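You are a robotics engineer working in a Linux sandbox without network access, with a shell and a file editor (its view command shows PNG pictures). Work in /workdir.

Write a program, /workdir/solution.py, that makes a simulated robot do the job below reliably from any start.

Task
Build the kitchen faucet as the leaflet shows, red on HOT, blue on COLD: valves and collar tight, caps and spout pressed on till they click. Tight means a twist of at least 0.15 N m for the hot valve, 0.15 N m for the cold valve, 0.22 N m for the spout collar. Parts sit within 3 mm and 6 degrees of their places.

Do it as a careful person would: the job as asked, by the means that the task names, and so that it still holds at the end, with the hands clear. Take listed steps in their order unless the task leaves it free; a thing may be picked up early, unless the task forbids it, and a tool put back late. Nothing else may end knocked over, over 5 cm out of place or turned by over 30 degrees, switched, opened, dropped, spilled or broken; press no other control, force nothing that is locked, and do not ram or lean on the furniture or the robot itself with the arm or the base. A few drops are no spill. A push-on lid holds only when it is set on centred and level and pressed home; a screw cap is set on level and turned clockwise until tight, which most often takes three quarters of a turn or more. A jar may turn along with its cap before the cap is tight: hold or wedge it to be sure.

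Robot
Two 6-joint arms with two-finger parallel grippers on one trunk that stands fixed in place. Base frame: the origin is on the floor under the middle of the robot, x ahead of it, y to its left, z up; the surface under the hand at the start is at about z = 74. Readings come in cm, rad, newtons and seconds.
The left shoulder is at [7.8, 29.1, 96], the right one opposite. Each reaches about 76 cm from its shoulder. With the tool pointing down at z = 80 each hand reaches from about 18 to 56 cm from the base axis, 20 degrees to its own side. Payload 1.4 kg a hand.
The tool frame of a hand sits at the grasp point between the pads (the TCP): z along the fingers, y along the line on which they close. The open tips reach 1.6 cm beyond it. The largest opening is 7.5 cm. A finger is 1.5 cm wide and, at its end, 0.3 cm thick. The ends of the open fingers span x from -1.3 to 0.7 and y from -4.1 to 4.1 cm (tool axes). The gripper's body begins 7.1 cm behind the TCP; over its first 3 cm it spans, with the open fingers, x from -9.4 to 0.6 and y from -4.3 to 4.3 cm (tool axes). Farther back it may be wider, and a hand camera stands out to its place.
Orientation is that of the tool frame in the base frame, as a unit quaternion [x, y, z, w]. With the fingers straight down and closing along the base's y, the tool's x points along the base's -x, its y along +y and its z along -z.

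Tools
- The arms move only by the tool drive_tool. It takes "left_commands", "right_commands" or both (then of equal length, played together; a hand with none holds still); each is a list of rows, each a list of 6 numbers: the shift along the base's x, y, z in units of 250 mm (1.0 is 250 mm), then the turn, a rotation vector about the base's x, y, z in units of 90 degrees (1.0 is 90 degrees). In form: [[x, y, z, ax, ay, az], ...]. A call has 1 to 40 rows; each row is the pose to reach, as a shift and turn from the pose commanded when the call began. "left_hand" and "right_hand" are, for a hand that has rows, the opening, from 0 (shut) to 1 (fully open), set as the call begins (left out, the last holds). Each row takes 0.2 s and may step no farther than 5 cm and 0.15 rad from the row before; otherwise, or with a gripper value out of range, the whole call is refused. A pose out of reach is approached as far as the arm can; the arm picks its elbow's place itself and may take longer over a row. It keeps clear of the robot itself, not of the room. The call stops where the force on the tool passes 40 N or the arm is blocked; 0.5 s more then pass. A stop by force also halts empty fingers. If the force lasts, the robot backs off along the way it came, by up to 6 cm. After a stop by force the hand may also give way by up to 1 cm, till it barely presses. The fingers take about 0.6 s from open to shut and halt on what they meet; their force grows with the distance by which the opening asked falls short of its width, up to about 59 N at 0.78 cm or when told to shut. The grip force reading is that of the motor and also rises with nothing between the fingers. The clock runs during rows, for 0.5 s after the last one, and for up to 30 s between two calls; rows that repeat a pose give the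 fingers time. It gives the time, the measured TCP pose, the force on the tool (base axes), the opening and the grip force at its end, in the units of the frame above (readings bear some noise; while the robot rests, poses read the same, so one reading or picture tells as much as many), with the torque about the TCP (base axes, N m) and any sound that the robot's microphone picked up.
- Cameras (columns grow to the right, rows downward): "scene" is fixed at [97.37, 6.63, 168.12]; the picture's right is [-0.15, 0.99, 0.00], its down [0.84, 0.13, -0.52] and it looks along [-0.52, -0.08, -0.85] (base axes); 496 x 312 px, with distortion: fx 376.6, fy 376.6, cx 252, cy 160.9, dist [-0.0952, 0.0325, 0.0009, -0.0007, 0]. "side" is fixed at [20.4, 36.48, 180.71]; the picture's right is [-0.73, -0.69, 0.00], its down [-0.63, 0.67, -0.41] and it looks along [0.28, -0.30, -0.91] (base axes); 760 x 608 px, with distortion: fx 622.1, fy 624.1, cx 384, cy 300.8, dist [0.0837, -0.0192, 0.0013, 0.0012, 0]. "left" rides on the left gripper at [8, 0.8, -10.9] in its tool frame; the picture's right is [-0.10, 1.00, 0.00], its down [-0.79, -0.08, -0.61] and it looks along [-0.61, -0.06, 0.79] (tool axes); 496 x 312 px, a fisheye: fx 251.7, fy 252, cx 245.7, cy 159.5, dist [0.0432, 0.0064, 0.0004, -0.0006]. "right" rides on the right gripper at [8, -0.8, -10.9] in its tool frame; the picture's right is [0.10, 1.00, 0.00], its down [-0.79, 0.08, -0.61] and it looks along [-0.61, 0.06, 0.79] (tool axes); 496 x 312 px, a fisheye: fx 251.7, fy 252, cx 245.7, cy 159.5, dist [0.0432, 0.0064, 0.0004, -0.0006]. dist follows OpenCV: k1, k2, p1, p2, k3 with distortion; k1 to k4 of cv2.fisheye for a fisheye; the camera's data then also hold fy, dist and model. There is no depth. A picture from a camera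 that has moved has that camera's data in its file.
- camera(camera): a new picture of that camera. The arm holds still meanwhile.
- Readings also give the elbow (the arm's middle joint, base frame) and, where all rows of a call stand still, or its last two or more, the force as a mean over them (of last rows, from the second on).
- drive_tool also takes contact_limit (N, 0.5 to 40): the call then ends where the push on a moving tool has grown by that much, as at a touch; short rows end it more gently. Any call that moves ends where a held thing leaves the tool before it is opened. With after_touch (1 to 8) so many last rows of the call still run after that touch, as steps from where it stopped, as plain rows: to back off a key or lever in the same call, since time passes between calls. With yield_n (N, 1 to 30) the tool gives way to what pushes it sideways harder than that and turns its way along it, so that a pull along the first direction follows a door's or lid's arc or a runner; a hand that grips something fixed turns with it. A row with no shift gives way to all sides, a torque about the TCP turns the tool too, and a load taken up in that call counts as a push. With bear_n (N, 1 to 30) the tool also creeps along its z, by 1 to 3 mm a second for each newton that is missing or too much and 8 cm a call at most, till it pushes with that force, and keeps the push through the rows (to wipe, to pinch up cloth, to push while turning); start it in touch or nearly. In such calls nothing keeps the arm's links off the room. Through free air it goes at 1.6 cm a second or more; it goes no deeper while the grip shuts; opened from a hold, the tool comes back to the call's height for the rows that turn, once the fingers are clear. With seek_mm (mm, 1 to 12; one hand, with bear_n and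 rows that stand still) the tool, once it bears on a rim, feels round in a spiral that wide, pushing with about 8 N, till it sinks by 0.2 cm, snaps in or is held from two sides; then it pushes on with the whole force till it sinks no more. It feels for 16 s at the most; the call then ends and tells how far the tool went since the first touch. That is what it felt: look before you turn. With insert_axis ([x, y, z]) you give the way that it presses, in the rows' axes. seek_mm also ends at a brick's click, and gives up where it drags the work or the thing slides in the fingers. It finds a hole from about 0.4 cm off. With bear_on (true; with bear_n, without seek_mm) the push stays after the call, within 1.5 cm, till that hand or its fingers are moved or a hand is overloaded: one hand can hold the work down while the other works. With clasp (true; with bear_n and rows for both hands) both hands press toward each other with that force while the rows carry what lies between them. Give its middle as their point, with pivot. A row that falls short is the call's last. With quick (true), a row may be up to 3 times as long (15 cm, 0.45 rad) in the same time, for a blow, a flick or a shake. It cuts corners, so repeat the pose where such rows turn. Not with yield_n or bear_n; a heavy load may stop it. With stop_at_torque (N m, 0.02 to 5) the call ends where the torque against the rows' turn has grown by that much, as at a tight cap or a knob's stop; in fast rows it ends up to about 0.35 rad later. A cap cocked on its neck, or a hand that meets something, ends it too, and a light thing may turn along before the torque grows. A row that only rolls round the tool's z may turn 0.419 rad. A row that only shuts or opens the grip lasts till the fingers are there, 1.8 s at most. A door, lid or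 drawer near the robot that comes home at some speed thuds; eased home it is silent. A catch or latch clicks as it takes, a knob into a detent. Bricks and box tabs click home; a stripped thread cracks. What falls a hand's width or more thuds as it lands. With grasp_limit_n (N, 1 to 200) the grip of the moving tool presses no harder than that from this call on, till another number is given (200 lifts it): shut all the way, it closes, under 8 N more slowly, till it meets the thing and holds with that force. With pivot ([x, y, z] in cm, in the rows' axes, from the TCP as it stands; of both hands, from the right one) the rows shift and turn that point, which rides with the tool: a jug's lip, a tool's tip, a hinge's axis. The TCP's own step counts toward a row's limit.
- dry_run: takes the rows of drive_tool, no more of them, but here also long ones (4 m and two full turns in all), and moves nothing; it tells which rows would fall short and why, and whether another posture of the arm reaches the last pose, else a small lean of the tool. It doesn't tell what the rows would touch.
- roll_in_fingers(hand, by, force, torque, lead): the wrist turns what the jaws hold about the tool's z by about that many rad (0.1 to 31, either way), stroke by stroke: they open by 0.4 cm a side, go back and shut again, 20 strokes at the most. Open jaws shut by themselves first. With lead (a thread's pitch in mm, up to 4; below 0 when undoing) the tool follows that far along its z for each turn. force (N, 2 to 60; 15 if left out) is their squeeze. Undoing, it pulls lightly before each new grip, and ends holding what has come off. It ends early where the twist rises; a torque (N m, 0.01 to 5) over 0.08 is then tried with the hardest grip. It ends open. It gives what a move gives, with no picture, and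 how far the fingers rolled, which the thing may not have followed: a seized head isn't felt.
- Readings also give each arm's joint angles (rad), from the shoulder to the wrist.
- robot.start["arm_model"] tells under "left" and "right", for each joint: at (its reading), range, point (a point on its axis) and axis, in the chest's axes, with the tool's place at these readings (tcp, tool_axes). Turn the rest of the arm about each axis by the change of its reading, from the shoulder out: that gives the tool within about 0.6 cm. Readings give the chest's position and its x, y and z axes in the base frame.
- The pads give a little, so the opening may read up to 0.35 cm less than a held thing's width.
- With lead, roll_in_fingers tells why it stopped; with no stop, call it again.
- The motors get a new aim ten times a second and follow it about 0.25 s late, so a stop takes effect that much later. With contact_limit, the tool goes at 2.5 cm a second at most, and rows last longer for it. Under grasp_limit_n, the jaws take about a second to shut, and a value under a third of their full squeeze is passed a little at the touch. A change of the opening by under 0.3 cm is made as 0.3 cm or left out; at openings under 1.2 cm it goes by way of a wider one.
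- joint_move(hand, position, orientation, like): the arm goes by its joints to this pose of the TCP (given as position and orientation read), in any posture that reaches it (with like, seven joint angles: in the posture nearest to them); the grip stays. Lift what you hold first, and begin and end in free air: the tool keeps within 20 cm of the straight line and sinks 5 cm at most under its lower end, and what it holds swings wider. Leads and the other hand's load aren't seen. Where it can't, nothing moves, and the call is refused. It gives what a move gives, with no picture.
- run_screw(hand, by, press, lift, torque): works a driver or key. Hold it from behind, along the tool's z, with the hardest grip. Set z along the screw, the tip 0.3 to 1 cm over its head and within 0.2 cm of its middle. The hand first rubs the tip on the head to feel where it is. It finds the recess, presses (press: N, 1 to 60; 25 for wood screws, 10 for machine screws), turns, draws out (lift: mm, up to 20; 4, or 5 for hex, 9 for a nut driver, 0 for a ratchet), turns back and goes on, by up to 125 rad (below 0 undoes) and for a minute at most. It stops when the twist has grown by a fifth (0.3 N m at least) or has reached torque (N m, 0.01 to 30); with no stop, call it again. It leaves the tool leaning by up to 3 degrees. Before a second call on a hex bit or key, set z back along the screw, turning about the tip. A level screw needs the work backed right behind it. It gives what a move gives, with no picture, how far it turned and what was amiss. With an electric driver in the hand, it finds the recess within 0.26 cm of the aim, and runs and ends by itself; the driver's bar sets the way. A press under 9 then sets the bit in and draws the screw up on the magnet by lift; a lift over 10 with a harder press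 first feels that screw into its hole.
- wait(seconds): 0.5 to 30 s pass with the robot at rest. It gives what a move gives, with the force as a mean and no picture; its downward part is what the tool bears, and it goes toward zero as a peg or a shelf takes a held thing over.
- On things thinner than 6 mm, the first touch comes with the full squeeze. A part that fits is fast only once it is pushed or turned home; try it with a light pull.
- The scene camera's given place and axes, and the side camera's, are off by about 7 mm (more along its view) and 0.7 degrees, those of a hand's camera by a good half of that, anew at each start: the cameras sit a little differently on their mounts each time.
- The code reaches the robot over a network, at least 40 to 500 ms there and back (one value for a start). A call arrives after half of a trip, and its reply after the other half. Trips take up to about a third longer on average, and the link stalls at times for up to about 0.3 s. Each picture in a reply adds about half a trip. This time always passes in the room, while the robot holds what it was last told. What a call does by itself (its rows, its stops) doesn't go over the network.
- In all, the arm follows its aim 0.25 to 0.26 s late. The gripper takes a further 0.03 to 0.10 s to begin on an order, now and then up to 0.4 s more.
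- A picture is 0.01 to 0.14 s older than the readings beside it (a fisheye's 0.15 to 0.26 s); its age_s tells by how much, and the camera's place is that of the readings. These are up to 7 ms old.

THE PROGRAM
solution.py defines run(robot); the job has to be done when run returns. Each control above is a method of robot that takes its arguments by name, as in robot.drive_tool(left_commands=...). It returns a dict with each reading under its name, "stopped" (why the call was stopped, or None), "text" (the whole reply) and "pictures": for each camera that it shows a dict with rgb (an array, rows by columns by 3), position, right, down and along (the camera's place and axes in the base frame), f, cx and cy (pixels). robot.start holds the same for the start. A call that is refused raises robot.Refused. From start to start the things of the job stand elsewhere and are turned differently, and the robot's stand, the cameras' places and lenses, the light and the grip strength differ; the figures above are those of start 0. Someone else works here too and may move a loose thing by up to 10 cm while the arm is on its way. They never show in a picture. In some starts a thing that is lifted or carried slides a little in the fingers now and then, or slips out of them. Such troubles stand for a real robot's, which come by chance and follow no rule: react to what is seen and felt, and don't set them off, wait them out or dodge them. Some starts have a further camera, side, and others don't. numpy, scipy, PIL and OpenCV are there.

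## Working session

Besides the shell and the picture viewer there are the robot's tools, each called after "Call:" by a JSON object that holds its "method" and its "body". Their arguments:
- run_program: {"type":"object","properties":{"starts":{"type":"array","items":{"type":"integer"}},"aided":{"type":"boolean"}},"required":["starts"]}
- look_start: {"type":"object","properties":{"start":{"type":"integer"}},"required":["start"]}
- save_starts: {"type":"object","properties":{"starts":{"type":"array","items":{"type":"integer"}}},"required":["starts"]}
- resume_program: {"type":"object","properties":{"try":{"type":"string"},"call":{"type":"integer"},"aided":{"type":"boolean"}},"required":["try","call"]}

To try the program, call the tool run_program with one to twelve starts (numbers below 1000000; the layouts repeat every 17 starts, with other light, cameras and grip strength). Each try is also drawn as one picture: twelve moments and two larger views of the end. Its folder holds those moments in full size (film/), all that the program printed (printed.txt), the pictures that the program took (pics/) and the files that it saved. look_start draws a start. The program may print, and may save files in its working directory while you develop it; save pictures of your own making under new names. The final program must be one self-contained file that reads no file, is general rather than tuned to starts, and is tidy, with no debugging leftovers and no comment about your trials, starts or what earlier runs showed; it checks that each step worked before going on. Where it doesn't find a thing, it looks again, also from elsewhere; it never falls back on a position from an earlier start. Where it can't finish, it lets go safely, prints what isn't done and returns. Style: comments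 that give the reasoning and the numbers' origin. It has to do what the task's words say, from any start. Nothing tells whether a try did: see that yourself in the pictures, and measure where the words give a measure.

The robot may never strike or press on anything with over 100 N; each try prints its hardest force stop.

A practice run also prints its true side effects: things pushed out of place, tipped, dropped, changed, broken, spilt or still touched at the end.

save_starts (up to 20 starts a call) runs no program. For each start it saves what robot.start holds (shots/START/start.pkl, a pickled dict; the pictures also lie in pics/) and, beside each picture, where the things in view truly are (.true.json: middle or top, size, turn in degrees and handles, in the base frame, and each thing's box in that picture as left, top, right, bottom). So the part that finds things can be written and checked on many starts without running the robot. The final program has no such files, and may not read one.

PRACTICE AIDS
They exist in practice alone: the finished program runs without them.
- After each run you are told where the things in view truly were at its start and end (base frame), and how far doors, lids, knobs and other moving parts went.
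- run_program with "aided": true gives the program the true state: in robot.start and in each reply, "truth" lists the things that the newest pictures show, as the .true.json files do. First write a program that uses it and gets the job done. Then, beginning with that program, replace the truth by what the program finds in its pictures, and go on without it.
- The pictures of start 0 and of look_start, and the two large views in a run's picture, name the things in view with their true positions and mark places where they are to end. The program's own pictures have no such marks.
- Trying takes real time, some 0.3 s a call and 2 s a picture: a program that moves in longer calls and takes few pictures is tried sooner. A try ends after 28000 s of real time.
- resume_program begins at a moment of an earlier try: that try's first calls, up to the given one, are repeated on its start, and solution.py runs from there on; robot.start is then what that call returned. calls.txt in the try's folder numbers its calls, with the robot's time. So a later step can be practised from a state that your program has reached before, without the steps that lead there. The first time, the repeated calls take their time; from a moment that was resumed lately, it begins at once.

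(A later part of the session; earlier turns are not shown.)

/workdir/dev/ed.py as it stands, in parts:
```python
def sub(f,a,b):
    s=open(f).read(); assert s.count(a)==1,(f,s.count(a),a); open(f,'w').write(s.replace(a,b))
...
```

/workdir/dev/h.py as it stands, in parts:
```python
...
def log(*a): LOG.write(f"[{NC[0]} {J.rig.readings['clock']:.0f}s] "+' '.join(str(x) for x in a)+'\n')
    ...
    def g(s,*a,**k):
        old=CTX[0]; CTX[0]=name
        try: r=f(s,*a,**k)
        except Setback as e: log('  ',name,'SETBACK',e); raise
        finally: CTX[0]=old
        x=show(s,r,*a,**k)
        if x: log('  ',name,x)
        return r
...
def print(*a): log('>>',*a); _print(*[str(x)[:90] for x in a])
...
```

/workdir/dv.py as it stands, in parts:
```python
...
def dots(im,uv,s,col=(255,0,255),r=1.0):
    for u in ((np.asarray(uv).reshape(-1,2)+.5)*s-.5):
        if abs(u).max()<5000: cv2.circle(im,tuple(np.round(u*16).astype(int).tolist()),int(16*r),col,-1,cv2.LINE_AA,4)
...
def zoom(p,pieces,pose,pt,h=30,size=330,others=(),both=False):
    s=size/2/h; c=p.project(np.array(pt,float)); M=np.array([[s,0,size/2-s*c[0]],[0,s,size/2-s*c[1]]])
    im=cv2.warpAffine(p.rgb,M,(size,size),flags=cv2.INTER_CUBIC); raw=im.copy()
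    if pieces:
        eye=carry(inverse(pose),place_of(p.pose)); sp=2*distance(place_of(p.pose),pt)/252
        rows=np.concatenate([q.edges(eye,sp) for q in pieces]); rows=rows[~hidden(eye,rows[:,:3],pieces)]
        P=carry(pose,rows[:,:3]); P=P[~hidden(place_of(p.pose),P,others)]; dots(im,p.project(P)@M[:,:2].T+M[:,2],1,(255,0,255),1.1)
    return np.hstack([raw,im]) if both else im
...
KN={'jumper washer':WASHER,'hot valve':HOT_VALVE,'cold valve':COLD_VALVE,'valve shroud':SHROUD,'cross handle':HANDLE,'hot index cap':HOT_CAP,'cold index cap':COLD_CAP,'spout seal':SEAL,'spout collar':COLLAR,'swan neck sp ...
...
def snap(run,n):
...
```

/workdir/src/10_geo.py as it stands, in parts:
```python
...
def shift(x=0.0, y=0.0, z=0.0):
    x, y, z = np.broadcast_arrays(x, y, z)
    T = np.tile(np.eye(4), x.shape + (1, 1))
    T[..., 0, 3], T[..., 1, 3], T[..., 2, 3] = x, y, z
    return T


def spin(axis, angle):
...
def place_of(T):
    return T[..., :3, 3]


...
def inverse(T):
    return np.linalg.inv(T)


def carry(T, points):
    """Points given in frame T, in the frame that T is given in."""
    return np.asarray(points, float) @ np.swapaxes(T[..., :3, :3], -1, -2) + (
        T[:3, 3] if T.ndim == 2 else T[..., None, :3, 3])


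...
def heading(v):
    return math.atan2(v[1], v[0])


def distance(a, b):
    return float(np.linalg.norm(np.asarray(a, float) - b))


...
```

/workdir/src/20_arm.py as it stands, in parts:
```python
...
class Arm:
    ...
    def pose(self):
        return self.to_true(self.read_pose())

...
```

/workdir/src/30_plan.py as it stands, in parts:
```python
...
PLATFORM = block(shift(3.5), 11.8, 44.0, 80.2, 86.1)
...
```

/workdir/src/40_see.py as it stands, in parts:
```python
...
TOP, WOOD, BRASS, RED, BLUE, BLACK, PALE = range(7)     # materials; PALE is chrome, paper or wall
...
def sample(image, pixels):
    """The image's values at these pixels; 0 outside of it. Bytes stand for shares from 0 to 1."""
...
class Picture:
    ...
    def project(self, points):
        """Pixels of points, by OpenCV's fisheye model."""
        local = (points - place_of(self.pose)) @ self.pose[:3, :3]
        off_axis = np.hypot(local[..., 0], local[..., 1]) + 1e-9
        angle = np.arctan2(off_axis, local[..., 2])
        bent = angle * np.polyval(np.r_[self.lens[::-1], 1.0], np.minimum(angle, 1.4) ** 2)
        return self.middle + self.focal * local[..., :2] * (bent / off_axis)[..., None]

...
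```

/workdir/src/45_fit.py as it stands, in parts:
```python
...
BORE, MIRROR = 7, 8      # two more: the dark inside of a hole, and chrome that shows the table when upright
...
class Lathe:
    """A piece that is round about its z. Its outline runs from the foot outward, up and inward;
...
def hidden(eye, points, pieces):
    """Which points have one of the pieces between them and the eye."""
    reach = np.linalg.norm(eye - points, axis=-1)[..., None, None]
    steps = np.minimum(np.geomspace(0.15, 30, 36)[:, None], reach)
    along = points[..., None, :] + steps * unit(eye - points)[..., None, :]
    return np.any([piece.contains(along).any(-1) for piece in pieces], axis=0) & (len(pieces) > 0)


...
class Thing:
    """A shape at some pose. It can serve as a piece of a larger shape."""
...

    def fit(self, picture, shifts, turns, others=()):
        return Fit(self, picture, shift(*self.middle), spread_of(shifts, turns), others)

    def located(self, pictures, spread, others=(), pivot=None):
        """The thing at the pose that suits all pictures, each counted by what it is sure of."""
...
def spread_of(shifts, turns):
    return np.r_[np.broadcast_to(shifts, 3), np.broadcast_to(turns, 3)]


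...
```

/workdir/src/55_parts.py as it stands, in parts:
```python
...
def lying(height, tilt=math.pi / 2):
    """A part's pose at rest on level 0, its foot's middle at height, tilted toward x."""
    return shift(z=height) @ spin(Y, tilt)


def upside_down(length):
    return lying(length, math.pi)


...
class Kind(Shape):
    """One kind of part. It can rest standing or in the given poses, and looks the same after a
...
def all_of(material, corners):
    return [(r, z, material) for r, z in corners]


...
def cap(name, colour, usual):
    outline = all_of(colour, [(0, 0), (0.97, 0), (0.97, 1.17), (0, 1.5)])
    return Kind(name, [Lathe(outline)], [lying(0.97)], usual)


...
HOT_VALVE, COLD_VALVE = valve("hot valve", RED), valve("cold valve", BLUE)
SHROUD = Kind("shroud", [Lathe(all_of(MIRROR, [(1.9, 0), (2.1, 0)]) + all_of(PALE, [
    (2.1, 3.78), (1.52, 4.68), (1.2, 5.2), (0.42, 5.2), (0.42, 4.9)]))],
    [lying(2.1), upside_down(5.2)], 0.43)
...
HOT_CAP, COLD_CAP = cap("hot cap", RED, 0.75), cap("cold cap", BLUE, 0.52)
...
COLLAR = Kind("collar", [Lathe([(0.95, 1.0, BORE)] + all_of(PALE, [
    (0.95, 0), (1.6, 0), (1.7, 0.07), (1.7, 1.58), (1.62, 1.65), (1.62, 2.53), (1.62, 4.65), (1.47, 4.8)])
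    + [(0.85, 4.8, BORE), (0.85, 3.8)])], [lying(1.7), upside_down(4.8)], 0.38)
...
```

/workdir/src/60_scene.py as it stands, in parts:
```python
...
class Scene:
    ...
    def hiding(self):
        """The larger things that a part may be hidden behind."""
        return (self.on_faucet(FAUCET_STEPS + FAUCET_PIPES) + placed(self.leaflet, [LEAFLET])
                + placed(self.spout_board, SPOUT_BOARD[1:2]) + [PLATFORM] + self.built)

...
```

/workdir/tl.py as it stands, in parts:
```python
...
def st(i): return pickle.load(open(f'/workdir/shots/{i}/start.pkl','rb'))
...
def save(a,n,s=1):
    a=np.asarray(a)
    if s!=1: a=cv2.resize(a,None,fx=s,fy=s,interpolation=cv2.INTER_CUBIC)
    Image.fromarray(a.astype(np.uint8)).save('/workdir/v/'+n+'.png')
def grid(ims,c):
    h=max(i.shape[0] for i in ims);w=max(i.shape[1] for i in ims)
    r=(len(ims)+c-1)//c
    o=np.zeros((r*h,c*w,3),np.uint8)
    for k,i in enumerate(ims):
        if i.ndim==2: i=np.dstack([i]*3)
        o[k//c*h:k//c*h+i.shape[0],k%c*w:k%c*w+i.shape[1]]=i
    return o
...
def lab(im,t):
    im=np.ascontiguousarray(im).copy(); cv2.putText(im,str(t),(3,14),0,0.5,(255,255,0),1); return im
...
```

```bash
cd /workdir; ./lg 027 0 600 750 200 | grep -v measure | head -40; grep -h -A2 "set_down ok" runs/027_start*/log.txt | grep inspect | sed -E -e 's/ +/ /g' | cut -c1-150
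```

```text
[603 977s] sink 4.70 4.0 82.40/-2 82.46/-1 82.41/-1 .. 81.51/-1 81.29/-2 81.23/-0 81.14/-0 81.07/-0 80.83/-0 80.57/-0 80.41/-1 80.28/2 80.23/5 foot [ 0.09 -10.17]
[619 994s] sink 4.78 4.0 82.48/-1 82.21/-1 82.01/-1 81.86/-1 81.63/-1 81.46/0 81.31/-0 81.23/2 81.18/5 foot [ 0.15 -10.3 ]
[663 1040s] sink 4.76 4.0 82.46/-1 82.43/-1 82.40/0 .. 80.11/0 79.83/0 79.67/0 79.41/-1 79.31/0 79.04/-1 78.86/-1 78.56/-1 78.49/-0 78.39/4 foot [ 0.11 -10.15]
[670 1046s] check pic 111 True rating 0.74 ['0.31/165 0.34/118', '0.32/163 0.33/117', '0.20/158 0.12/121'] off [-0.06 -0.05 0.17] err [ 0.05 -0.02 0.17] tilt 2/0 true [53.5, -10.2, 81.0] yaw -49.0
[670 1046s] STEP hot handle
[670 1046s] next_move handle right grip 1 cost 6.4 tilt 45>45 from [65.41 -6.67 74.77] rest (([35.39, 13.44, 74. ]), )
[677 1062s] inspect pic 113 1.02 0.40/235 0.39/172 moved [-0.26 0.26 0.09] err [-0.04 0.11 0.07] tilt 0/0 true [65.7, -6.6, 74.8] yaw -170.0
[677 1062s] next_move handle right grip 1 cost 6.5 tilt 45>45 from [65.15 -6.4 74.87] rest (([35.39, 13.44, 74. ]), )
[686 1079s] take SETBACK the fingers didn't catch the handle
[686 1079s] >> Setback: the fingers didn't catch the handle
[686 1079s] STEP hot handle
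[686 1079s] next_move handle right grip 1 cost 9.5 tilt 45>45 from [65.15 -6.4 74.87] rest (([35.39, 13.44, 74. ]), )
[692 1088s] inspect pic 116 1.01 0.40/224 0.37/168 moved [ 0.62 0.17 -0.02] err [0.18 0.07 0.04] tilt 0/0 true [66.1, -6.4, 74.8] yaw -169.0
[692 1088s] next_move handle right grip 1 cost 9.3 tilt 45>45 from [65.77 -6.23 74.84] rest (([35.39, 13.44, 74. ]), )
[705 1108s] take SETBACK the fingers didn't catch the handle
[705 1108s] >> Setback: the fingers didn't catch the handle
[705 1108s] STEP hot handle
[705 1108s] next_move handle right grip 1 cost 12.3 tilt 45>45 from [65.77 -6.23 74.84] rest (([35.39, 13.44, 74. ]), )
[711 1117s] inspect pic 119 0.95 0.39/229 0.33/174 moved [0.12 0.2 0.02] err [0.1 0.18 0.06] tilt 0/0 true [66.3, -6.3, 74.8] yaw -167.0
[711 1117s] next_move handle right grip 1 cost 47.4 tilt 53>45 from [65.89 -6.03 74.86] rest (([35.39, 13.44, 74. ]), )
[711 1117s] >> Setback: the handle is out of reach
[711 1117s] STEP hot handle
[711 1117s] next_move handle right grip 1 cost 47.4 tilt 53>45 from [65.89 -6.03 74.86] rest (([35.39, 13.44, 74. ]), )
[717 1129s] inspect pic 121 0.97 0.39/230 0.35/174 moved [-0.08 -0.07 0.01] err [0.02 0.11 0.07] tilt 0/0 true [66.3, -6.3, 74.8] yaw -167.0
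[717 1129s] next_move handle right grip 1 cost 12.3 tilt 45>45 from [65.81 -6.1 74.87] rest (([35.39, 13.44, 74. ]), )
[727 1147s] take SETBACK the fingers didn't catch the handle
[727 1147s] >> Setback: the fingers didn't catch the handle
[727 1147s] STEP hot handle
[727 1147s] next_move handle right grip 1 cost 15.3 tilt 45>45 from [65.81 -6.1 74.87] rest (([35.39, 13.44, 74. ]), )
[733 1156s] inspect pic 124 0.95 0.38/214 0.35/169 moved [0.34 0.37 0.1 ] err [-0.04 0.07 0.17] tilt 0/0 true [66.7, -5.9, 74.8] yaw -168.0
[733 1156s] next_move handle right grip 1 cost 49.7 tilt 53>45 from [66.14 -5.73 74.97] rest (([35.39, 13.44, 74. ]), )
[733 1156s] >> Setback: the handle is out of reach
[733 1156s] STEP hot handle
[733 1156s] next_move handle right grip 1 cost 49.7 tilt 53>45 from [66.14 -5.73 74.97] rest (([35.39, 13.44, 74. ]), )
[739 1167s] inspect pic 126 1.00 0.38/222 0.38/171 moved [ 0.12 0.06 -0.12] err [0.08 0.13 0.05] tilt 0/0 true [66.7, -5.9, 74.8] yaw -168.0
[739 1167s] next_move handle right grip 1 cost 49.3 tilt 53>45 from [66.27 -5.67 74.85] rest (([35.39, 13.44, 74. ]), )
[739 1167s] >> Setback: the handle is out of reach
[739 1167s] STEP hot handle
[739 1167s] next_move handle right grip 1 cost 49.3 tilt 53>45 from [66.27 -5.67 74.85] rest (([35.39, 13.44, 74. ]), )
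[745 1178s] inspect pic 128 0.95 0.36/234 0.37/175 moved [ 0.06 -0.05 -0.01] err [0.14 0.08 0.03] tilt 0/0 true [66.7, -5.9, 74.8] yaw -168.0
[246 396s] inspect pic 62 1.15 0.59/144 0.57/133 moved [0.08 0.1 0.04] err [ 0.02 -0.08 0.04] tilt 90/90 true [31.5, 5.7, 75.3] yaw -91.0
[267 454s] inspect pic 58 1.08 0.53/152 0.58/122 moved [ 0.67 -0.23 0.08] err [ 0.18 -0.03 0.08] tilt 90/90 true [30.6, 17.2, 75.3] yaw 0.0
[1556 2440s] inspect pic 264 1.07 0.48/221 0.34/210 moved [-0.27 0.08 0.07] err [ 0.24 -0.01 0.07] tilt 180/0 true [25.0, -21.5, 76.4] yaw 110.0
[1586 2494s] inspect pic 267 0.89 0.30/202 0.39/212 moved [ 0.94 -0.1 0.06] err [0.21 0. 0.06] tilt 90/90 true [26.3, -13.8, 75.7] yaw 0.0
[397 657s] inspect pic 82 0.80 0.46/149 0.35/144 moved [0.14 0.02 0.06] err [ 0.12 -0.31 0.06] tilt 90/90 true [24.6, 1.5, 75.3] yaw 90.0
[429 711s] inspect pic 85 0.93 0.46/154 0.48/151 moved [0.11 0.24 0.13] err [0.27 0.33 0.13] tilt 0/0 true [31.4, 21.4, 77.3] yaw 47.0
[684 1106s] inspect pic 117 1.16 0.45/240 moved [-5.01 5.1 0.05] err [0.3 0.06 0.05] tilt 0/0 true [20.7, 3.0, 74.8] yaw 48.0
[205 356s] inspect pic 50 0.92 0.59/94 0.44/92 moved [-3.36 -2.17 0.07] err [-0.4 0.27 0.07] tilt 0/0 true [43.4, 45.1, 75.4] yaw 36.0
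[388 699s] inspect pic 73 0.92 0.44/143 0.50/150 moved [0.11 0.26 0.04] err [ 0.02 -0.1 0.04] tilt 0/0 true [30.5, 24.8, 77.3] yaw 58.0
[260 457s] inspect pic 66 0.99 0.48/153 0.53/148 moved [0.06 0.34 0.05] err [-0.49 -0.02 0.05] tilt 0/0 true [32.1, 19.5, 77.3] yaw -121.0
[392 715s] inspect pic 78 1.07 0.55/153 0.54/150 moved [ 0.31 -0.1 0.1 ] err [-0.08 -0.07 0.1 ] tilt 0/0 true [32.8, -12.6, 77.3] yaw 114.0
[759 1298s] inspect pic 130 1.11 0.90/51 0.86/51 moved [-0.14 -0.5 0.19] err [-0.17 -0.25 0.09] tilt 0/0 true [31.5, 0.7, 74.8] yaw -124.0
[1181 1883s] inspect pic 192 1.00 0.37/214 0.41/166 moved [-0.47 -0.53 0.08] err [-0.37 0.06 0.08] tilt 90/90 true [36.5, 13.4, 75.7] yaw 134.0
[1776 2829s] inspect pic 267 1.18 0.53/253 0.42/216 moved [ 0.96 -0.31 0.09] err [-0.03 -0.19 -0.08] tilt 92/91 true [32.2, 7.2, 75.1] yaw 168.0
[250 412s] inspect pic 63 1.08 0.59/152 0.50/140 moved [-0.02 0.72 0.03] err [ 0.27 -0.01 0.03] tilt 90/90 true [37.2, 19.2, 75.3] yaw 91.0
[391 688s] inspect pic 75 1.07 0.55/159 0.54/151 moved [-0.45 0.93 0.15] err [0.2 0.15 0.15] tilt 0/0 true [40.8, -10.2, 77.3] yaw 163.0
[351 608s] inspect pic 70 1.03 0.57/147 0.48/135 moved [0.14 0.16 0.06] err [0.18 0.15 0.06] tilt 90/90 true [24.5, -9.6, 75.3] yaw 90.0
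[882 1420s] inspect pic 149 1.08 0.38/221 0.45/171 moved [-0.52 0.24 0.14] err [0.22 0.28 0.14] tilt 180/0 true [22.1, 9.8, 76.4] yaw 47.0
[923 1506s] inspect SETBACK the collar isn't where it was
[1007 1655s] inspect pic 173 0.68 0.44/215 0.08/209 moved [0.46 0.4 0.03] err [ 0.17 -0.33 0.03] tilt 90/90 true [23.5, 10.6, 75.7] yaw 0.0
```

```bash
cd /workdir; python3 - <<E
from dv import *
ims=[]
for run,ns in (('027_start2',range(255,268)),('027_start7',range(143,175)),('027_start5',range(156,159)),('027_start3',range(180,200))):
  k=0
  for n in ns:
    p=snap(run,n)
    if p.tag not in('inspect','take'): continue
    for t in p.truth:
      if 'collar' in t['name']:
        pt=carry(p.G,t['centre']); d=distance(place_of(p.pose),pt)
        if d<24 and sample(p.free,p.project(pt[None]))[0]>0 and k<8:
            k+=1; ims.append(lab(zoom(p,None,None,pt,h=3.4*252/d,size=230),f"{run[-1]} {n} {p.tag} {t['tilt']} {d:.0f}"))
save(grid(ims[:24],6),'s')
E
```

```text
(no output)
```

View /workdir/v/s.png

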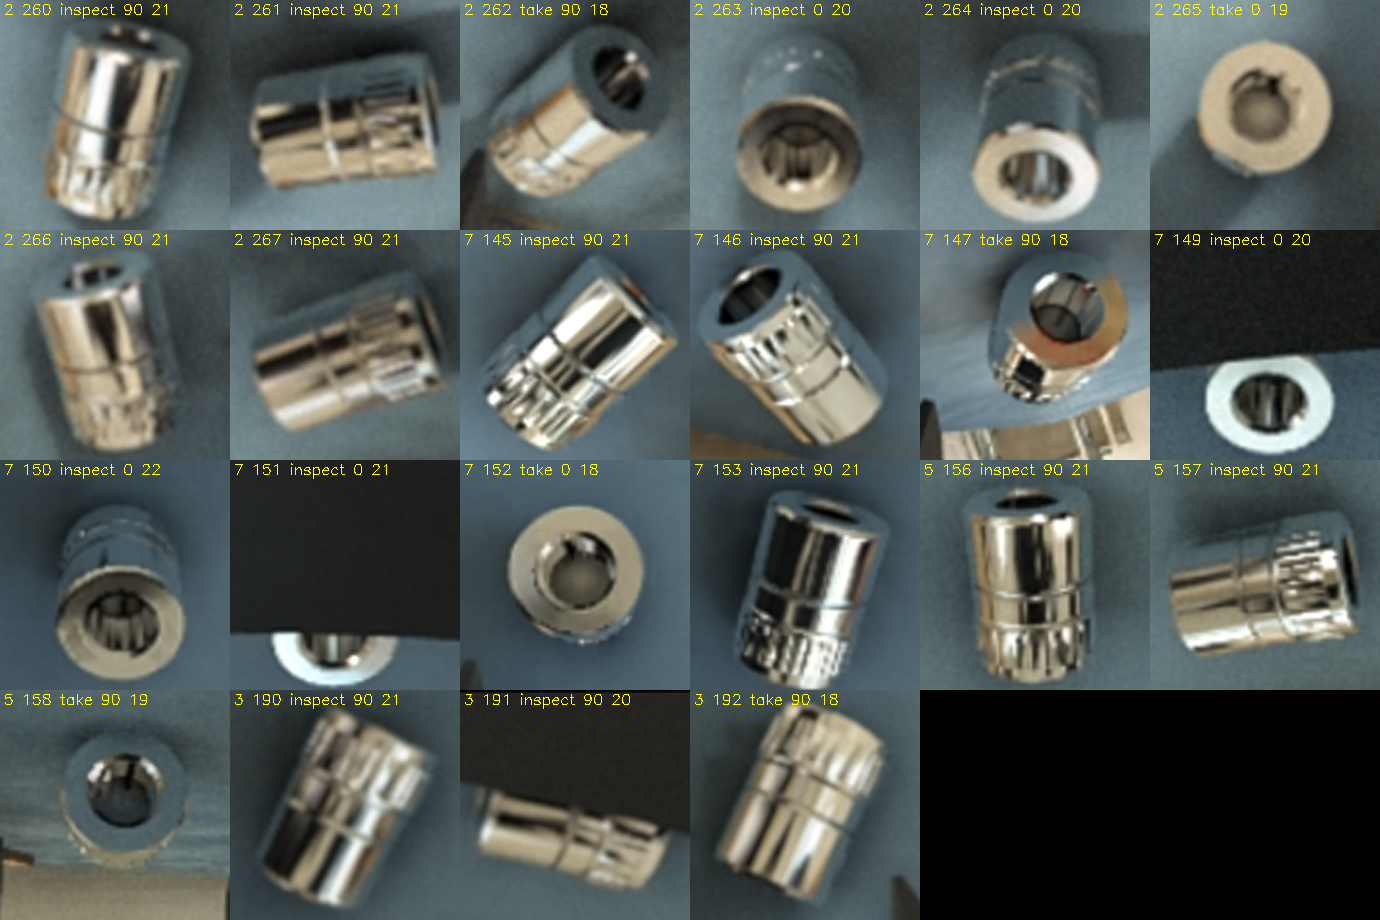

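```bash
cd /workdir; python3 - <<'E'
exec(open('dev/ed.py').read())
sub('src/55_parts.py','''    outline = all_of(colour, [(0, 0), (0.97, 0), (0.97, 1.17), (0, 1.5)])
    return Kind(name, [Lathe(outline)], [lying(0.97)], usual)''','''    outline = [(0.4, 0.9, BORE)] + all_of(colour, [(0.4, 0), (0.97, 0), (0.97, 1.17), (0, 1.5)])
    return Kind(name, [Lathe(outline)], [lying(0.97), upside_down(1.5)], usual)''')
sub('src/55_parts.py','''Lathe(all_of(MIRROR, [(1.9, 0), (2.1, 0)]) + all_of(PALE, [''','''Lathe([(1.75, 1.0, BORE)] + all_of(MIRROR, [(1.75, 0), (2.1, 0)]) + all_of(PALE, [''')
sub('src/45_fit.py','''    def fit(self, picture, shifts, turns, others=()):''','''    def flipped(self):
        """The thing turned end over end."""
        return Thing(self.shape, self.pose @ shift(*self.shape.middle) @ spin(X, math.pi) @ shift(*-self.shape.middle))

    def fit(self, picture, shifts, turns, others=()):''')
E
cat dev/ed.py; cat > dev/t11.py <<'E'
from dv import *
def ev(q): return sum(f.count*(f.support-.5*q.shape.usual) for f in q.fits)/max(len(q.fits),1)
# every inspect of a reversible kind: both ends
for d in sorted(glob.glob('runs/027_start*')):
    run=d[5:]
    for l in open(d+'/log.txt'):
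        if 'inspect pic' not in l: continue
        n=int(l.split('pic')[1].split()[0]); p=snap(run,n); P=[snap(run,n-1),p]
        true=np.array(eval(l.split('true')[1].split('yaw')[0])); t=[t for t in p.truth if t['name'] in KN and distance(t['centre'],true)<.3]
        if not t or KN[t[0]['name']] not in (HOT_CAP,COLD_CAP,SHROUD,COLLAR): continue
        t=t[0]; k=KN[t['name']]; S=p.S; c=carry(p.G,t['centre'])
        if 45<t['tilt']<135: G=[Thing(k,shift(*c[:2],74)@spin(Z,y)@k.rests[1]) for y in np.arange(12)*math.pi/6]
        else: G=[Thing(k,shift(*c[:2],74)@k.rests[0 if t['tilt']<45 else 2])]
        sp=spread_of((.6,.6,.15),(.03,.03,.15)); a=max((g.located(P,sp,S.hiding()) for g in G),key=ev); b=a.flipped().located(P,sp,S.hiding())
        print(run[-1],n,k.name,t['tilt'],f'sup {a.support:.2f} {b.support:.2f} ev {ev(a):.0f} {ev(b):.0f}',[f.count for f in a.fits],[f.count for f in b.fits],f'axis {math.degrees(heading(a.pose[:,2])):.0f} yaw {t["yaw"]}' if len(G)>1 else '')
E
PYTHONPATH=/workdir:$PYTHONPATH python3 - < dev/t11.py
```

```text
def sub(f,a,b):
    s=open(f).read(); assert s.count(a)==1,(f,s.count(a),a); open(f,'w').write(s.replace(a,b))
def between(f,a,b,new):
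    s=open(f).read(); i=s.index(a); j=s.index(b,i); open(f,'w').write(s[:i]+new+s[j:])
0 80 shroud 0 sup 0.46 0.15 ev 42 -10 [168, 160] [150, 182] 
0 87 shroud 0 sup 0.44 0.17 ev 37 -7 [154, 160] [185, 175] 
0 96 shroud 0 sup 0.52 0.12 ev 53 -16 [186, 160] [146, 180] 
2 155 shroud 0 sup 0.49 0.22 ev 50 1 [186, 162] [147, 160] 
2 164 shroud 0 sup 0.38 0.18 ev 31 -4 [146, 224] [119, 175] 
2 194 hot cap 0 sup 0.75 0.63 ev 21 17 [50, 51] [61, 62] 
2 203 cold cap 0 sup 0.46 0.37 ev 10 7 [50, 41] [62, 51] 
2 231 cold cap 0 sup 0.52 0.41 ev 13 9 [51, 41] [63, 50] 
2 261 collar 90 sup 0.37 0.34 ev 39 34 [222, 210] [226, 210] axis -147 yaw -165.0
2 264 collar 0 sup 0.38 0.41 ev 45 49 [228, 234] [210, 220] 
2 267 collar 90 sup 0.34 0.31 ev 32 26 [202, 212] [208, 210] axis -92 yaw 0.0
3 94 shroud 0 sup 0.58 0.32 ev 65 17 [183, 162] [145, 170] 
3 103 shroud 0 sup 0.52 0.35 ev 53 23 [175, 165] [147, 171] 
3 160 hot cap 0 sup 0.72 0.59 ev 20 15 [51, 51] [62, 61] 
3 169 cold cap 0 sup 0.59 0.48 ev 18 15 [50, 50] [61, 61] 
3 191 collar 90 sup 0.29 0.25 ev 23 13 [220, 221] [218, 222] axis -93 yaw 178.0
3 198 collar 90 sup 0.30 0.28 ev 10 8 [36, 132] [27, 127] axis -97 yaw -13.0
3 205 collar 90 sup 0.39 0.30 ev 44 24 [209, 217] [205, 222] axis -102 yaw -13.0
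4 82 shroud 0 sup 0.49 0.20 ev 38 -1 [135, 135] [108, 109] 
4 91 shroud 0 sup 0.53 0.22 ev 57 2 [185, 165] [147, 171] 
4 143 hot cap 0 sup 0.81 0.67 ev 24 20 [52, 50] [63, 61] 
4 203 hot cap 87 sup 0.58 0.54 ev 13 10 [63, 51] [51, 62] axis -77 yaw 7.0
4 234 hot cap 180 sup 0.78 0.76 ev 27 21 [61, 63] [51, 51] 
4 263 hot cap 180 sup 0.76 0.74 ev 26 21 [62, 62] [51, 51] 
4 283 hot cap 180 sup 0.74 0.72 ev 25 19 [62, 63] [51, 51] 
4 312 hot cap 180 sup 0.76 0.75 ev 26 21 [60, 62] [51, 51] 
4 341 hot cap 180 sup 0.77 0.75 ev 26 21 [62, 62] [51, 51] 
5 42 cold cap 0 sup 0.47 0.40 ev 12 9 [51, 52] [62, 60] 
5 87 shroud 0 sup 0.54 0.14 ev 58 -12 [182, 160] [148, 181] 
5 96 shroud 0 sup 0.47 0.19 ev 45 -4 [173, 165] [148, 174] 
5 127 hot cap 0 sup 0.82 0.69 ev 25 21 [51, 51] [61, 63] 
5 130 hot cap 0 sup 0.84 0.69 ev 26 21 [51, 51] [62, 63] 
5 139 cold cap 0 sup 0.60 0.50 ev 19 16 [51, 52] [63, 63] 
5 157 collar 90 sup 0.37 0.31 ev 41 26 [218, 219] [222, 217] axis -101 yaw -118.0
5 189 collar 0 sup 0.40 0.43 ev 44 48 [209, 211] [193, 208] 
5 192 collar 90 sup 0.38 0.34 ev 37 30 [166, 214] [169, 208] axis -135 yaw 134.0
6 84 shroud 0 sup 0.47 0.11 ev 45 -18 [185, 160] [147, 180] 
6 93 shroud 0 sup 0.58 0.27 ev 63 9 [174, 166] [148, 153] 
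6 105 shroud 180 sup 0.64 0.33 ev 72 20 [150, 179] [179, 166] 
6 121 shroud 0 sup 0.00 0.15 ev 0 -2 [] [39, 41] 
6 125 shroud 0 sup 0.00 0.04 ev 0 -4 [] [17, 26] 
7 79 shroud 0 sup 0.51 0.22 ev 52 1 [181, 161] [144, 181] 
7 88 shroud 0 sup 0.41 0.16 ev 32 -7 [146, 174] [119, 148] 
7 115 hot cap 0 sup 0.81 0.66 ev 23 18 [47, 48] [58, 59] 
7 124 cold cap 0 sup 0.56 0.47 ev 17 14 [51, 51] [62, 62] 
7 146 collar 90 sup 0.42 0.34 ev 50 33 [219, 214] [218, 204] axis 59 yaw 41.0
7 149 collar 0 sup 0.31 0.41 ev 25 43 [183, 235] [171, 221] 
7 151 collar 0 sup 0.30 0.36 ev 25 35 [210, 214] [197, 206] 
7 162 collar 90 sup 0.28 0.28 ev 22 21 [210, 241] [211, 225] axis 88 yaw 0.0
7 170 collar 0 sup 0.45 0.49 ev 57 62 [211, 215] [195, 215] 
7 173 collar 90 sup 0.29 0.26 ev 20 14 [215, 166] [221, 169] axis 89 yaw 0.0
```

```bash
cd /workdir; cat > dev/t12.py <<'E'
from dv import *
import re
def ev(q): return sum(f.count*(f.support-.5*q.shape.usual) for f in q.fits)/max(len(q.fits),1)
def unrolled(f,zs,arc=1.0,n=27):
    facing=heading(carry(inverse(f.pose),place_of(f.picture.pose)))+np.linspace(-arc,arc,n)
    P=np.stack(np.broadcast_arrays(1.65*np.cos(facing),1.65*np.sin(facing),zs[:,None]),-1); uv=f.picture.project(carry(f.pose,P))
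    return sample(f.picture.smooth,uv),sample(f.picture.free,uv)
ims=[]
for d in sorted(glob.glob('runs/02[3-7]_start*')):
    run=d[5:]
    if not os.path.exists(d+'/log.txt'): continue
    for l in open(d+'/log.txt'):
        if 'inspect pic' not in l or 'true' not in l: continue
        n=int(l.split('pic')[1].split()[0]); true=np.array(eval(l.split('true')[1].split('yaw')[0]))
        if not 75.5<true[2]<75.9: continue
        p=snap(run,n); P=[snap(run,n-1),p]
        t=[t for t in p.truth if 'collar' in t['name'] and distance(t['centre'],true)<.3]
        if not t: continue
        t=t[0]; k=COLLAR; S=p.S; c=carry(p.G,t['centre'])
        G=[Thing(k,shift(*c[:2],74)@spin(Z,y)@k.rests[1]) for y in np.arange(12)*math.pi/6]
        sp=spread_of((.6,.6,.15),(.03,.03,.15)); a=max((g.located(P,sp,S.hiding()) for g in G),key=ev); b=a.flipped().located(P,sp,S.hiding())
        out=[]
        for f in a.fits:
            im,fr=unrolled(f,np.arange(0.3,4.55,.1)); L=np.log(im.mean(-1)+20)
            dz=np.abs(L[2:]-L[:-2]); m=len(dz); lo,hi=dz[:16].mean(),dz[-16:].mean()
            out.append(f'{math.log(lo/hi):.2f}')
            ims.append(lab(cv2.resize(im.clip(0,255).astype(np.uint8),None,fx=4,fy=4,interpolation=cv2.INTER_CUBIC),out[-1]))
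        print(run,n,f'ev {ev(a):.0f} {ev(b):.0f}',out)
save(grid(ims[:60],12),'s')
E
python3 - < dev/t12.py
```

```text
024_start1 52 ev 54 29 ['1.31', '1.07']
024_start1 54 ev 33 25 ['1.30', '0.83']
024_start10 48 ev 42 35 ['0.51', '1.28']
027_start2 261 ev 39 34 ['0.62', '0.33']
027_start2 267 ev 32 26 ['0.01', '1.04']
027_start3 191 ev 23 13 ['0.46', '0.71']
027_start3 198 ev 10 8 ['0.84', '-0.18']
027_start3 205 ev 44 24 ['1.07', '0.71']
027_start5 157 ev 41 26 ['0.62', '1.48']
027_start5 192 ev 37 30 ['1.08', '0.96']
027_start7 146 ev 50 33 ['1.31', '1.50']
027_start7 162 ev 22 21 ['0.09', '0.76']
027_start7 173 ev 20 14 ['0.96', '-0.05']
```

View /workdir/v/s.png

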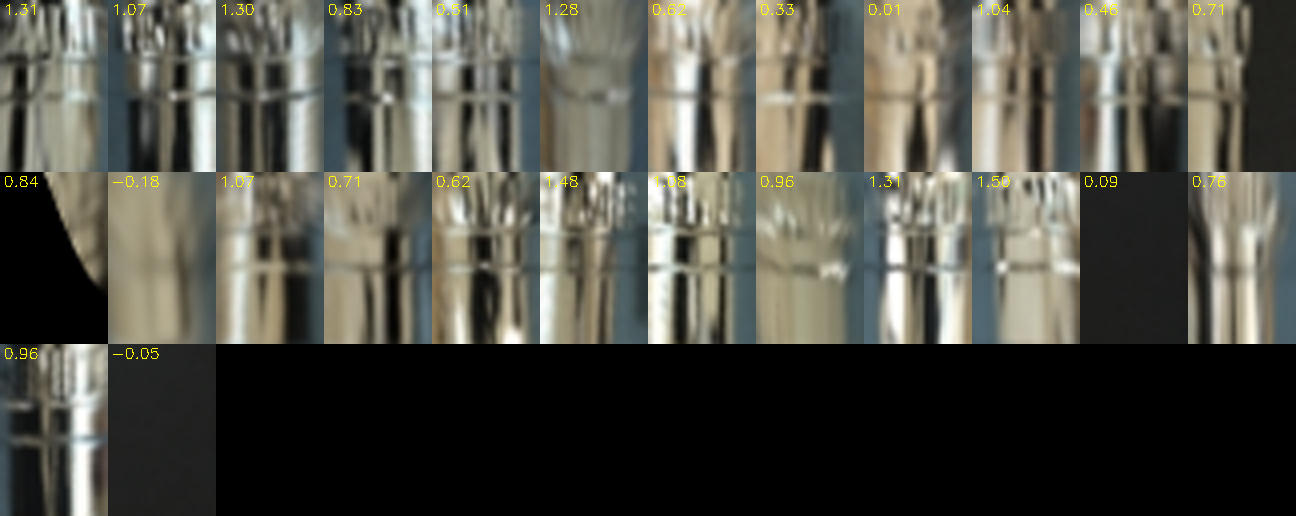

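```bash
cd /workdir; python3 - <<E
from dv import *
ims=[]
for run,n in (('027_start7',161),('027_start7',173),('027_start7',149),('027_start3',191)):
    p=snap(run,n); im=p.rgb.copy(); im=(255*(im/255.)**.6).astype(np.uint8)
    for z in (80.2,86.1): dots(im,p.project(np.array([(15.3,y,z) for y in np.arange(-44,44,.5)])),1,(255,0,255) if z>85 else (0,255,0))
    c=[t for t in p.truth if 'collar' in t['name']]
    if c: dots(im,p.project(carry(p.G,c[0]['centre'])),1,(255,0,0),3)
    print(place_of(p.pose),c and c[0]['centre'],c and hidden(place_of(p.pose),carry(p.G,[c[0]['centre']]),[PLATFORM]))
    ims.append(im)
save(grid(ims,2),'s')
E
```

```text
[11.67  6.17 92.53] [23.3, 9.8, 75.7] [False]
[11.46  8.31 92.52] [23.5, 10.6, 75.7] [False]
[13.13 11.74 93.19] [22.1, 9.8, 76.4] [False]
[12.06  5.93 92.5 ] [22.5, 11.1, 75.7] [False]
```

View /workdir/v/s.png

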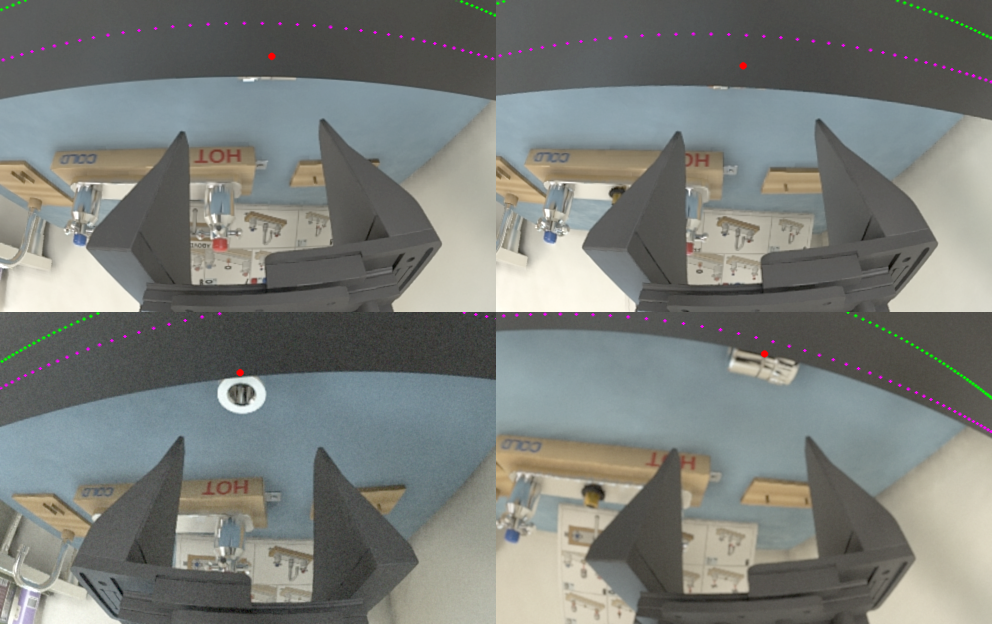

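```bash
cd /workdir; python3 - <<E
from dv import *
R=[]
for run,n in (('027_start7',161),('027_start7',173),('027_start7',149),('027_start7',151),('027_start3',191),('027_start2',52),('027_start2',50),('027_start2',49)):
    p=snap(run,n); e=place_of(p.pose); xs=np.arange(12,22,.05); out=[]
    for y in (e[1]-3,e[1]+3):
        P=np.c_[xs,0*xs+y,0*xs+86.1]; uv=p.project(P); v=sample(p.smooth,uv).mean(-1); ok=sample(p.free,uv)>0
        g=np.diff(v)*(ok[1:]&ok[:-1]); out.append(round(xs[g.argmax()],2))
    print(run,n,e,out); R.append((e[0],e[2],np.mean(out)))
E
```

```text
027_start7 161 [11.67  6.17 92.53] [np.float64(17.25), np.float64(17.35)]
027_start7 173 [11.46  8.31 92.52] [np.float64(17.3), np.float64(17.4)]
027_start7 149 [13.13 11.74 93.19] [np.float64(17.45), np.float64(17.6)]
027_start7 151 [11.14  8.09 93.83] [np.float64(17.3), np.float64(17.45)]
027_start3 191 [12.06  5.93 92.5 ] [np.float64(15.8), np.float64(15.9)]
027_start2 52 [18.24 16.13 92.75] [np.float64(17.3), np.float64(17.25)]
027_start2 50 [ 11.75   8.08 100.06] [np.float64(20.85), np.float64(16.55)]
027_start2 49 [ 17.43  27.41 100.12] [np.float64(16.7), np.float64(12.0)]
```

```bash
cd /workdir; python3 - <<E
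from dv import *
ims=[]
for i in range(17):
    s=st(i); p=s['pictures']['scene']; K=np.array([[p['f'],0,p['cx']],[0,p['fy'],p['cy']],[0,0,1]]); R=np.array([p['right'],p['down'],p['along']])
    def pr(P): return cv2.projectPoints((np.array(P,float)-p['position'])@R.T,np.zeros(3),np.zeros(3),K,np.array(p['dist']))[0][:,0]
    im=(255*(p['rgb']/255.)**.5).astype(np.uint8).copy(); H=im.shape[0]
    for z,c in ((86.1,(255,0,255)),(80.2,(0,255,0))): dots(im,pr([(15.3,y,z) for y in np.arange(-44,44.1,4)]),1,c,1.2)
    u,v=pr([(10,0,86)])[0]; w=np.linalg.norm(np.diff(pr([(10,-50,86),(10,50,86)]),axis=0))
    im=cv2.getRectSubPix(im,(int(w),int(w*.5)),(float(u),float(v))); ims.append(lab(cv2.resize(im,(400,200)),str(i)))
save(grid(ims,4),'s')
E
```

```text
(no output)
```

View /workdir/v/s.png

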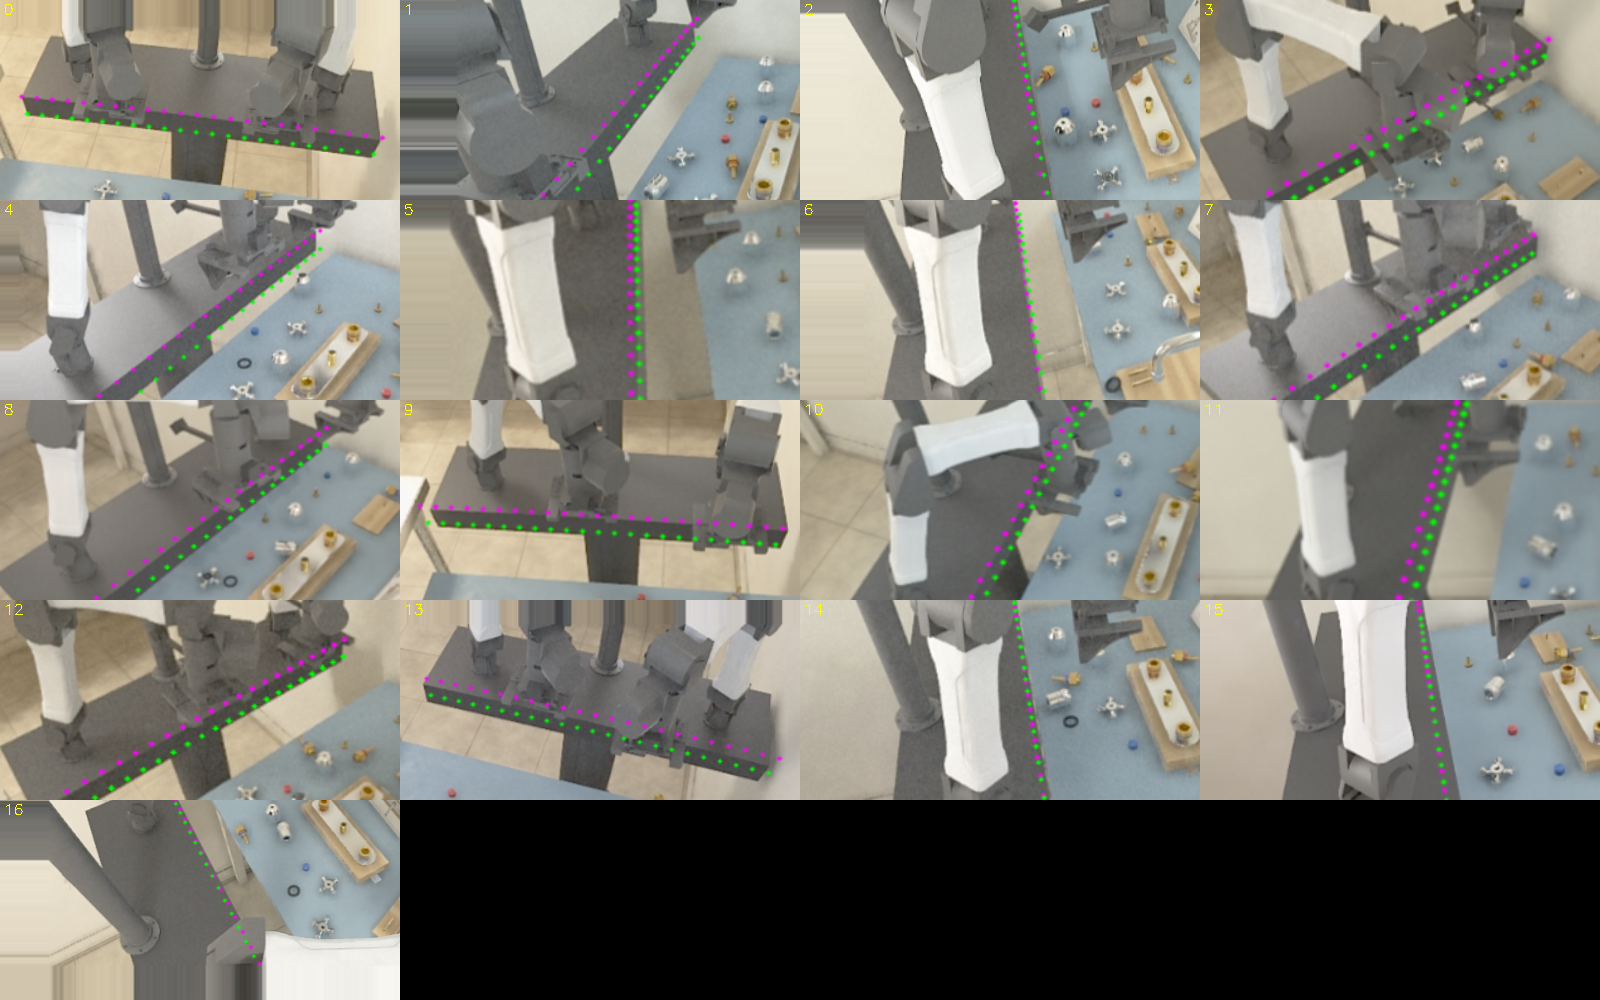

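```bash
cd /workdir; cat > dev/t13.py <<'E'
from dv import *
def ev(q): return sum(f.count*(f.support-.19) for f in q.fits)/max(len(q.fits),1)
def knurl(q):
    out=[]
    for f in q.fits:
        facing=heading(carry(inverse(f.pose),place_of(f.picture.pose)))+np.linspace(-1,1,27); zs=np.arange(.3,4.55,.1)
        P=np.stack(np.broadcast_arrays(1.65*np.cos(facing),1.65*np.sin(facing),zs[:,None]),-1); L=np.log(sample(f.picture.smooth,f.picture.project(carry(f.pose,P))).mean(-1)+20)
        dz=np.abs(L[2:]-L[:-2]); out.append(math.log(dz[:16].mean()/dz[-16:].mean()))
    return np.round(out,2)
sets=[('027_start2',(263,264)),('027_start7',(150,)),('027_start7',(169,170)),('027_start5',(188,189))]
D=[]
for run,ns in sets:
    P=[snap(run,n) for n in ns]; p=P[-1]; t=[t for t in p.truth if 'collar' in t['name']][0]; D.append((P,carry(p.G,t['centre'])))
def model(top,ch,bore,cone=None):
    return Kind("collar", [Lathe([(0.95, 1.0, BORE)] + all_of(PALE, [(0.95, 0), (1.6, 0), (1.7, 0.07), (1.7, 1.58), (1.62, 1.65), (1.62, 2.53)]+([(1.62, 4.8-ch), (top, 4.8)] if ch else [(1.62,4.8)]))+[(bore, 4.8, BORE), (bore, 3.8)])], [lying(1.7), upside_down(4.8)], 0.38)
sp=spread_of((.6,.6,.15),(.03,.03,.15))
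for args in ((1.47,.15,.85),(1.55,.07,.85),(1.55,.07,.92),(1.55,.07,1.0),(1.62,0,.92),(1.47,.15,.92)):
    k=model(*args); r=[]
    for P,c in D:
        a=Thing(k,shift(*c[:2],74)).located(P,sp); b=a.flipped().located(P,sp); r.append(f'{ev(a):.0f}/{ev(b):.0f} z{a.pose[2,3]-74:.2f} {knurl(a)}')
    print(args,*r)
E
python3 - < dev/t13.py
```

```text
(1.47, 0.15, 0.85) 45/49 z0.14 [-0.52  0.31] 48/64 z0.10 [-0.33] 57/62 z0.18 [-0.02  0.7 ] 44/48 z0.20 [0.74 0.55]
(1.55, 0.07, 0.85) 55/49 z0.13 [-0.43  0.98] 57/64 z0.09 [-0.23] 71/64 z0.18 [0.12 1.01] 53/49 z0.17 [0.99 1.26]
(1.55, 0.07, 0.92) 61/49 z0.13 [-0.39  1.06] 60/64 z0.09 [-0.17] 71/64 z0.16 [0.14 1.23] 55/49 z0.16 [0.97 1.54]
(1.55, 0.07, 1.0) 57/49 z0.10 [-0.33  0.68] 66/64 z0.12 [0.06] 71/63 z0.15 [0.28 1.16] 58/49 z0.17 [1.07 1.33]
(1.62, 0, 0.92) 45/49 z0.06 [-0.42  0.96] 51/64 z0.11 [0.66] 54/64 z0.10 [0.14 1.32] 43/49 z0.10 [0.93 1.34]
(1.47, 0.15, 0.92) 47/49 z0.14 [-0.53  0.42] 49/64 z0.10 [-0.28] 61/63 z0.19 [-0.01  1.57] 42/48 z0.20 [0.72 0.52]
```

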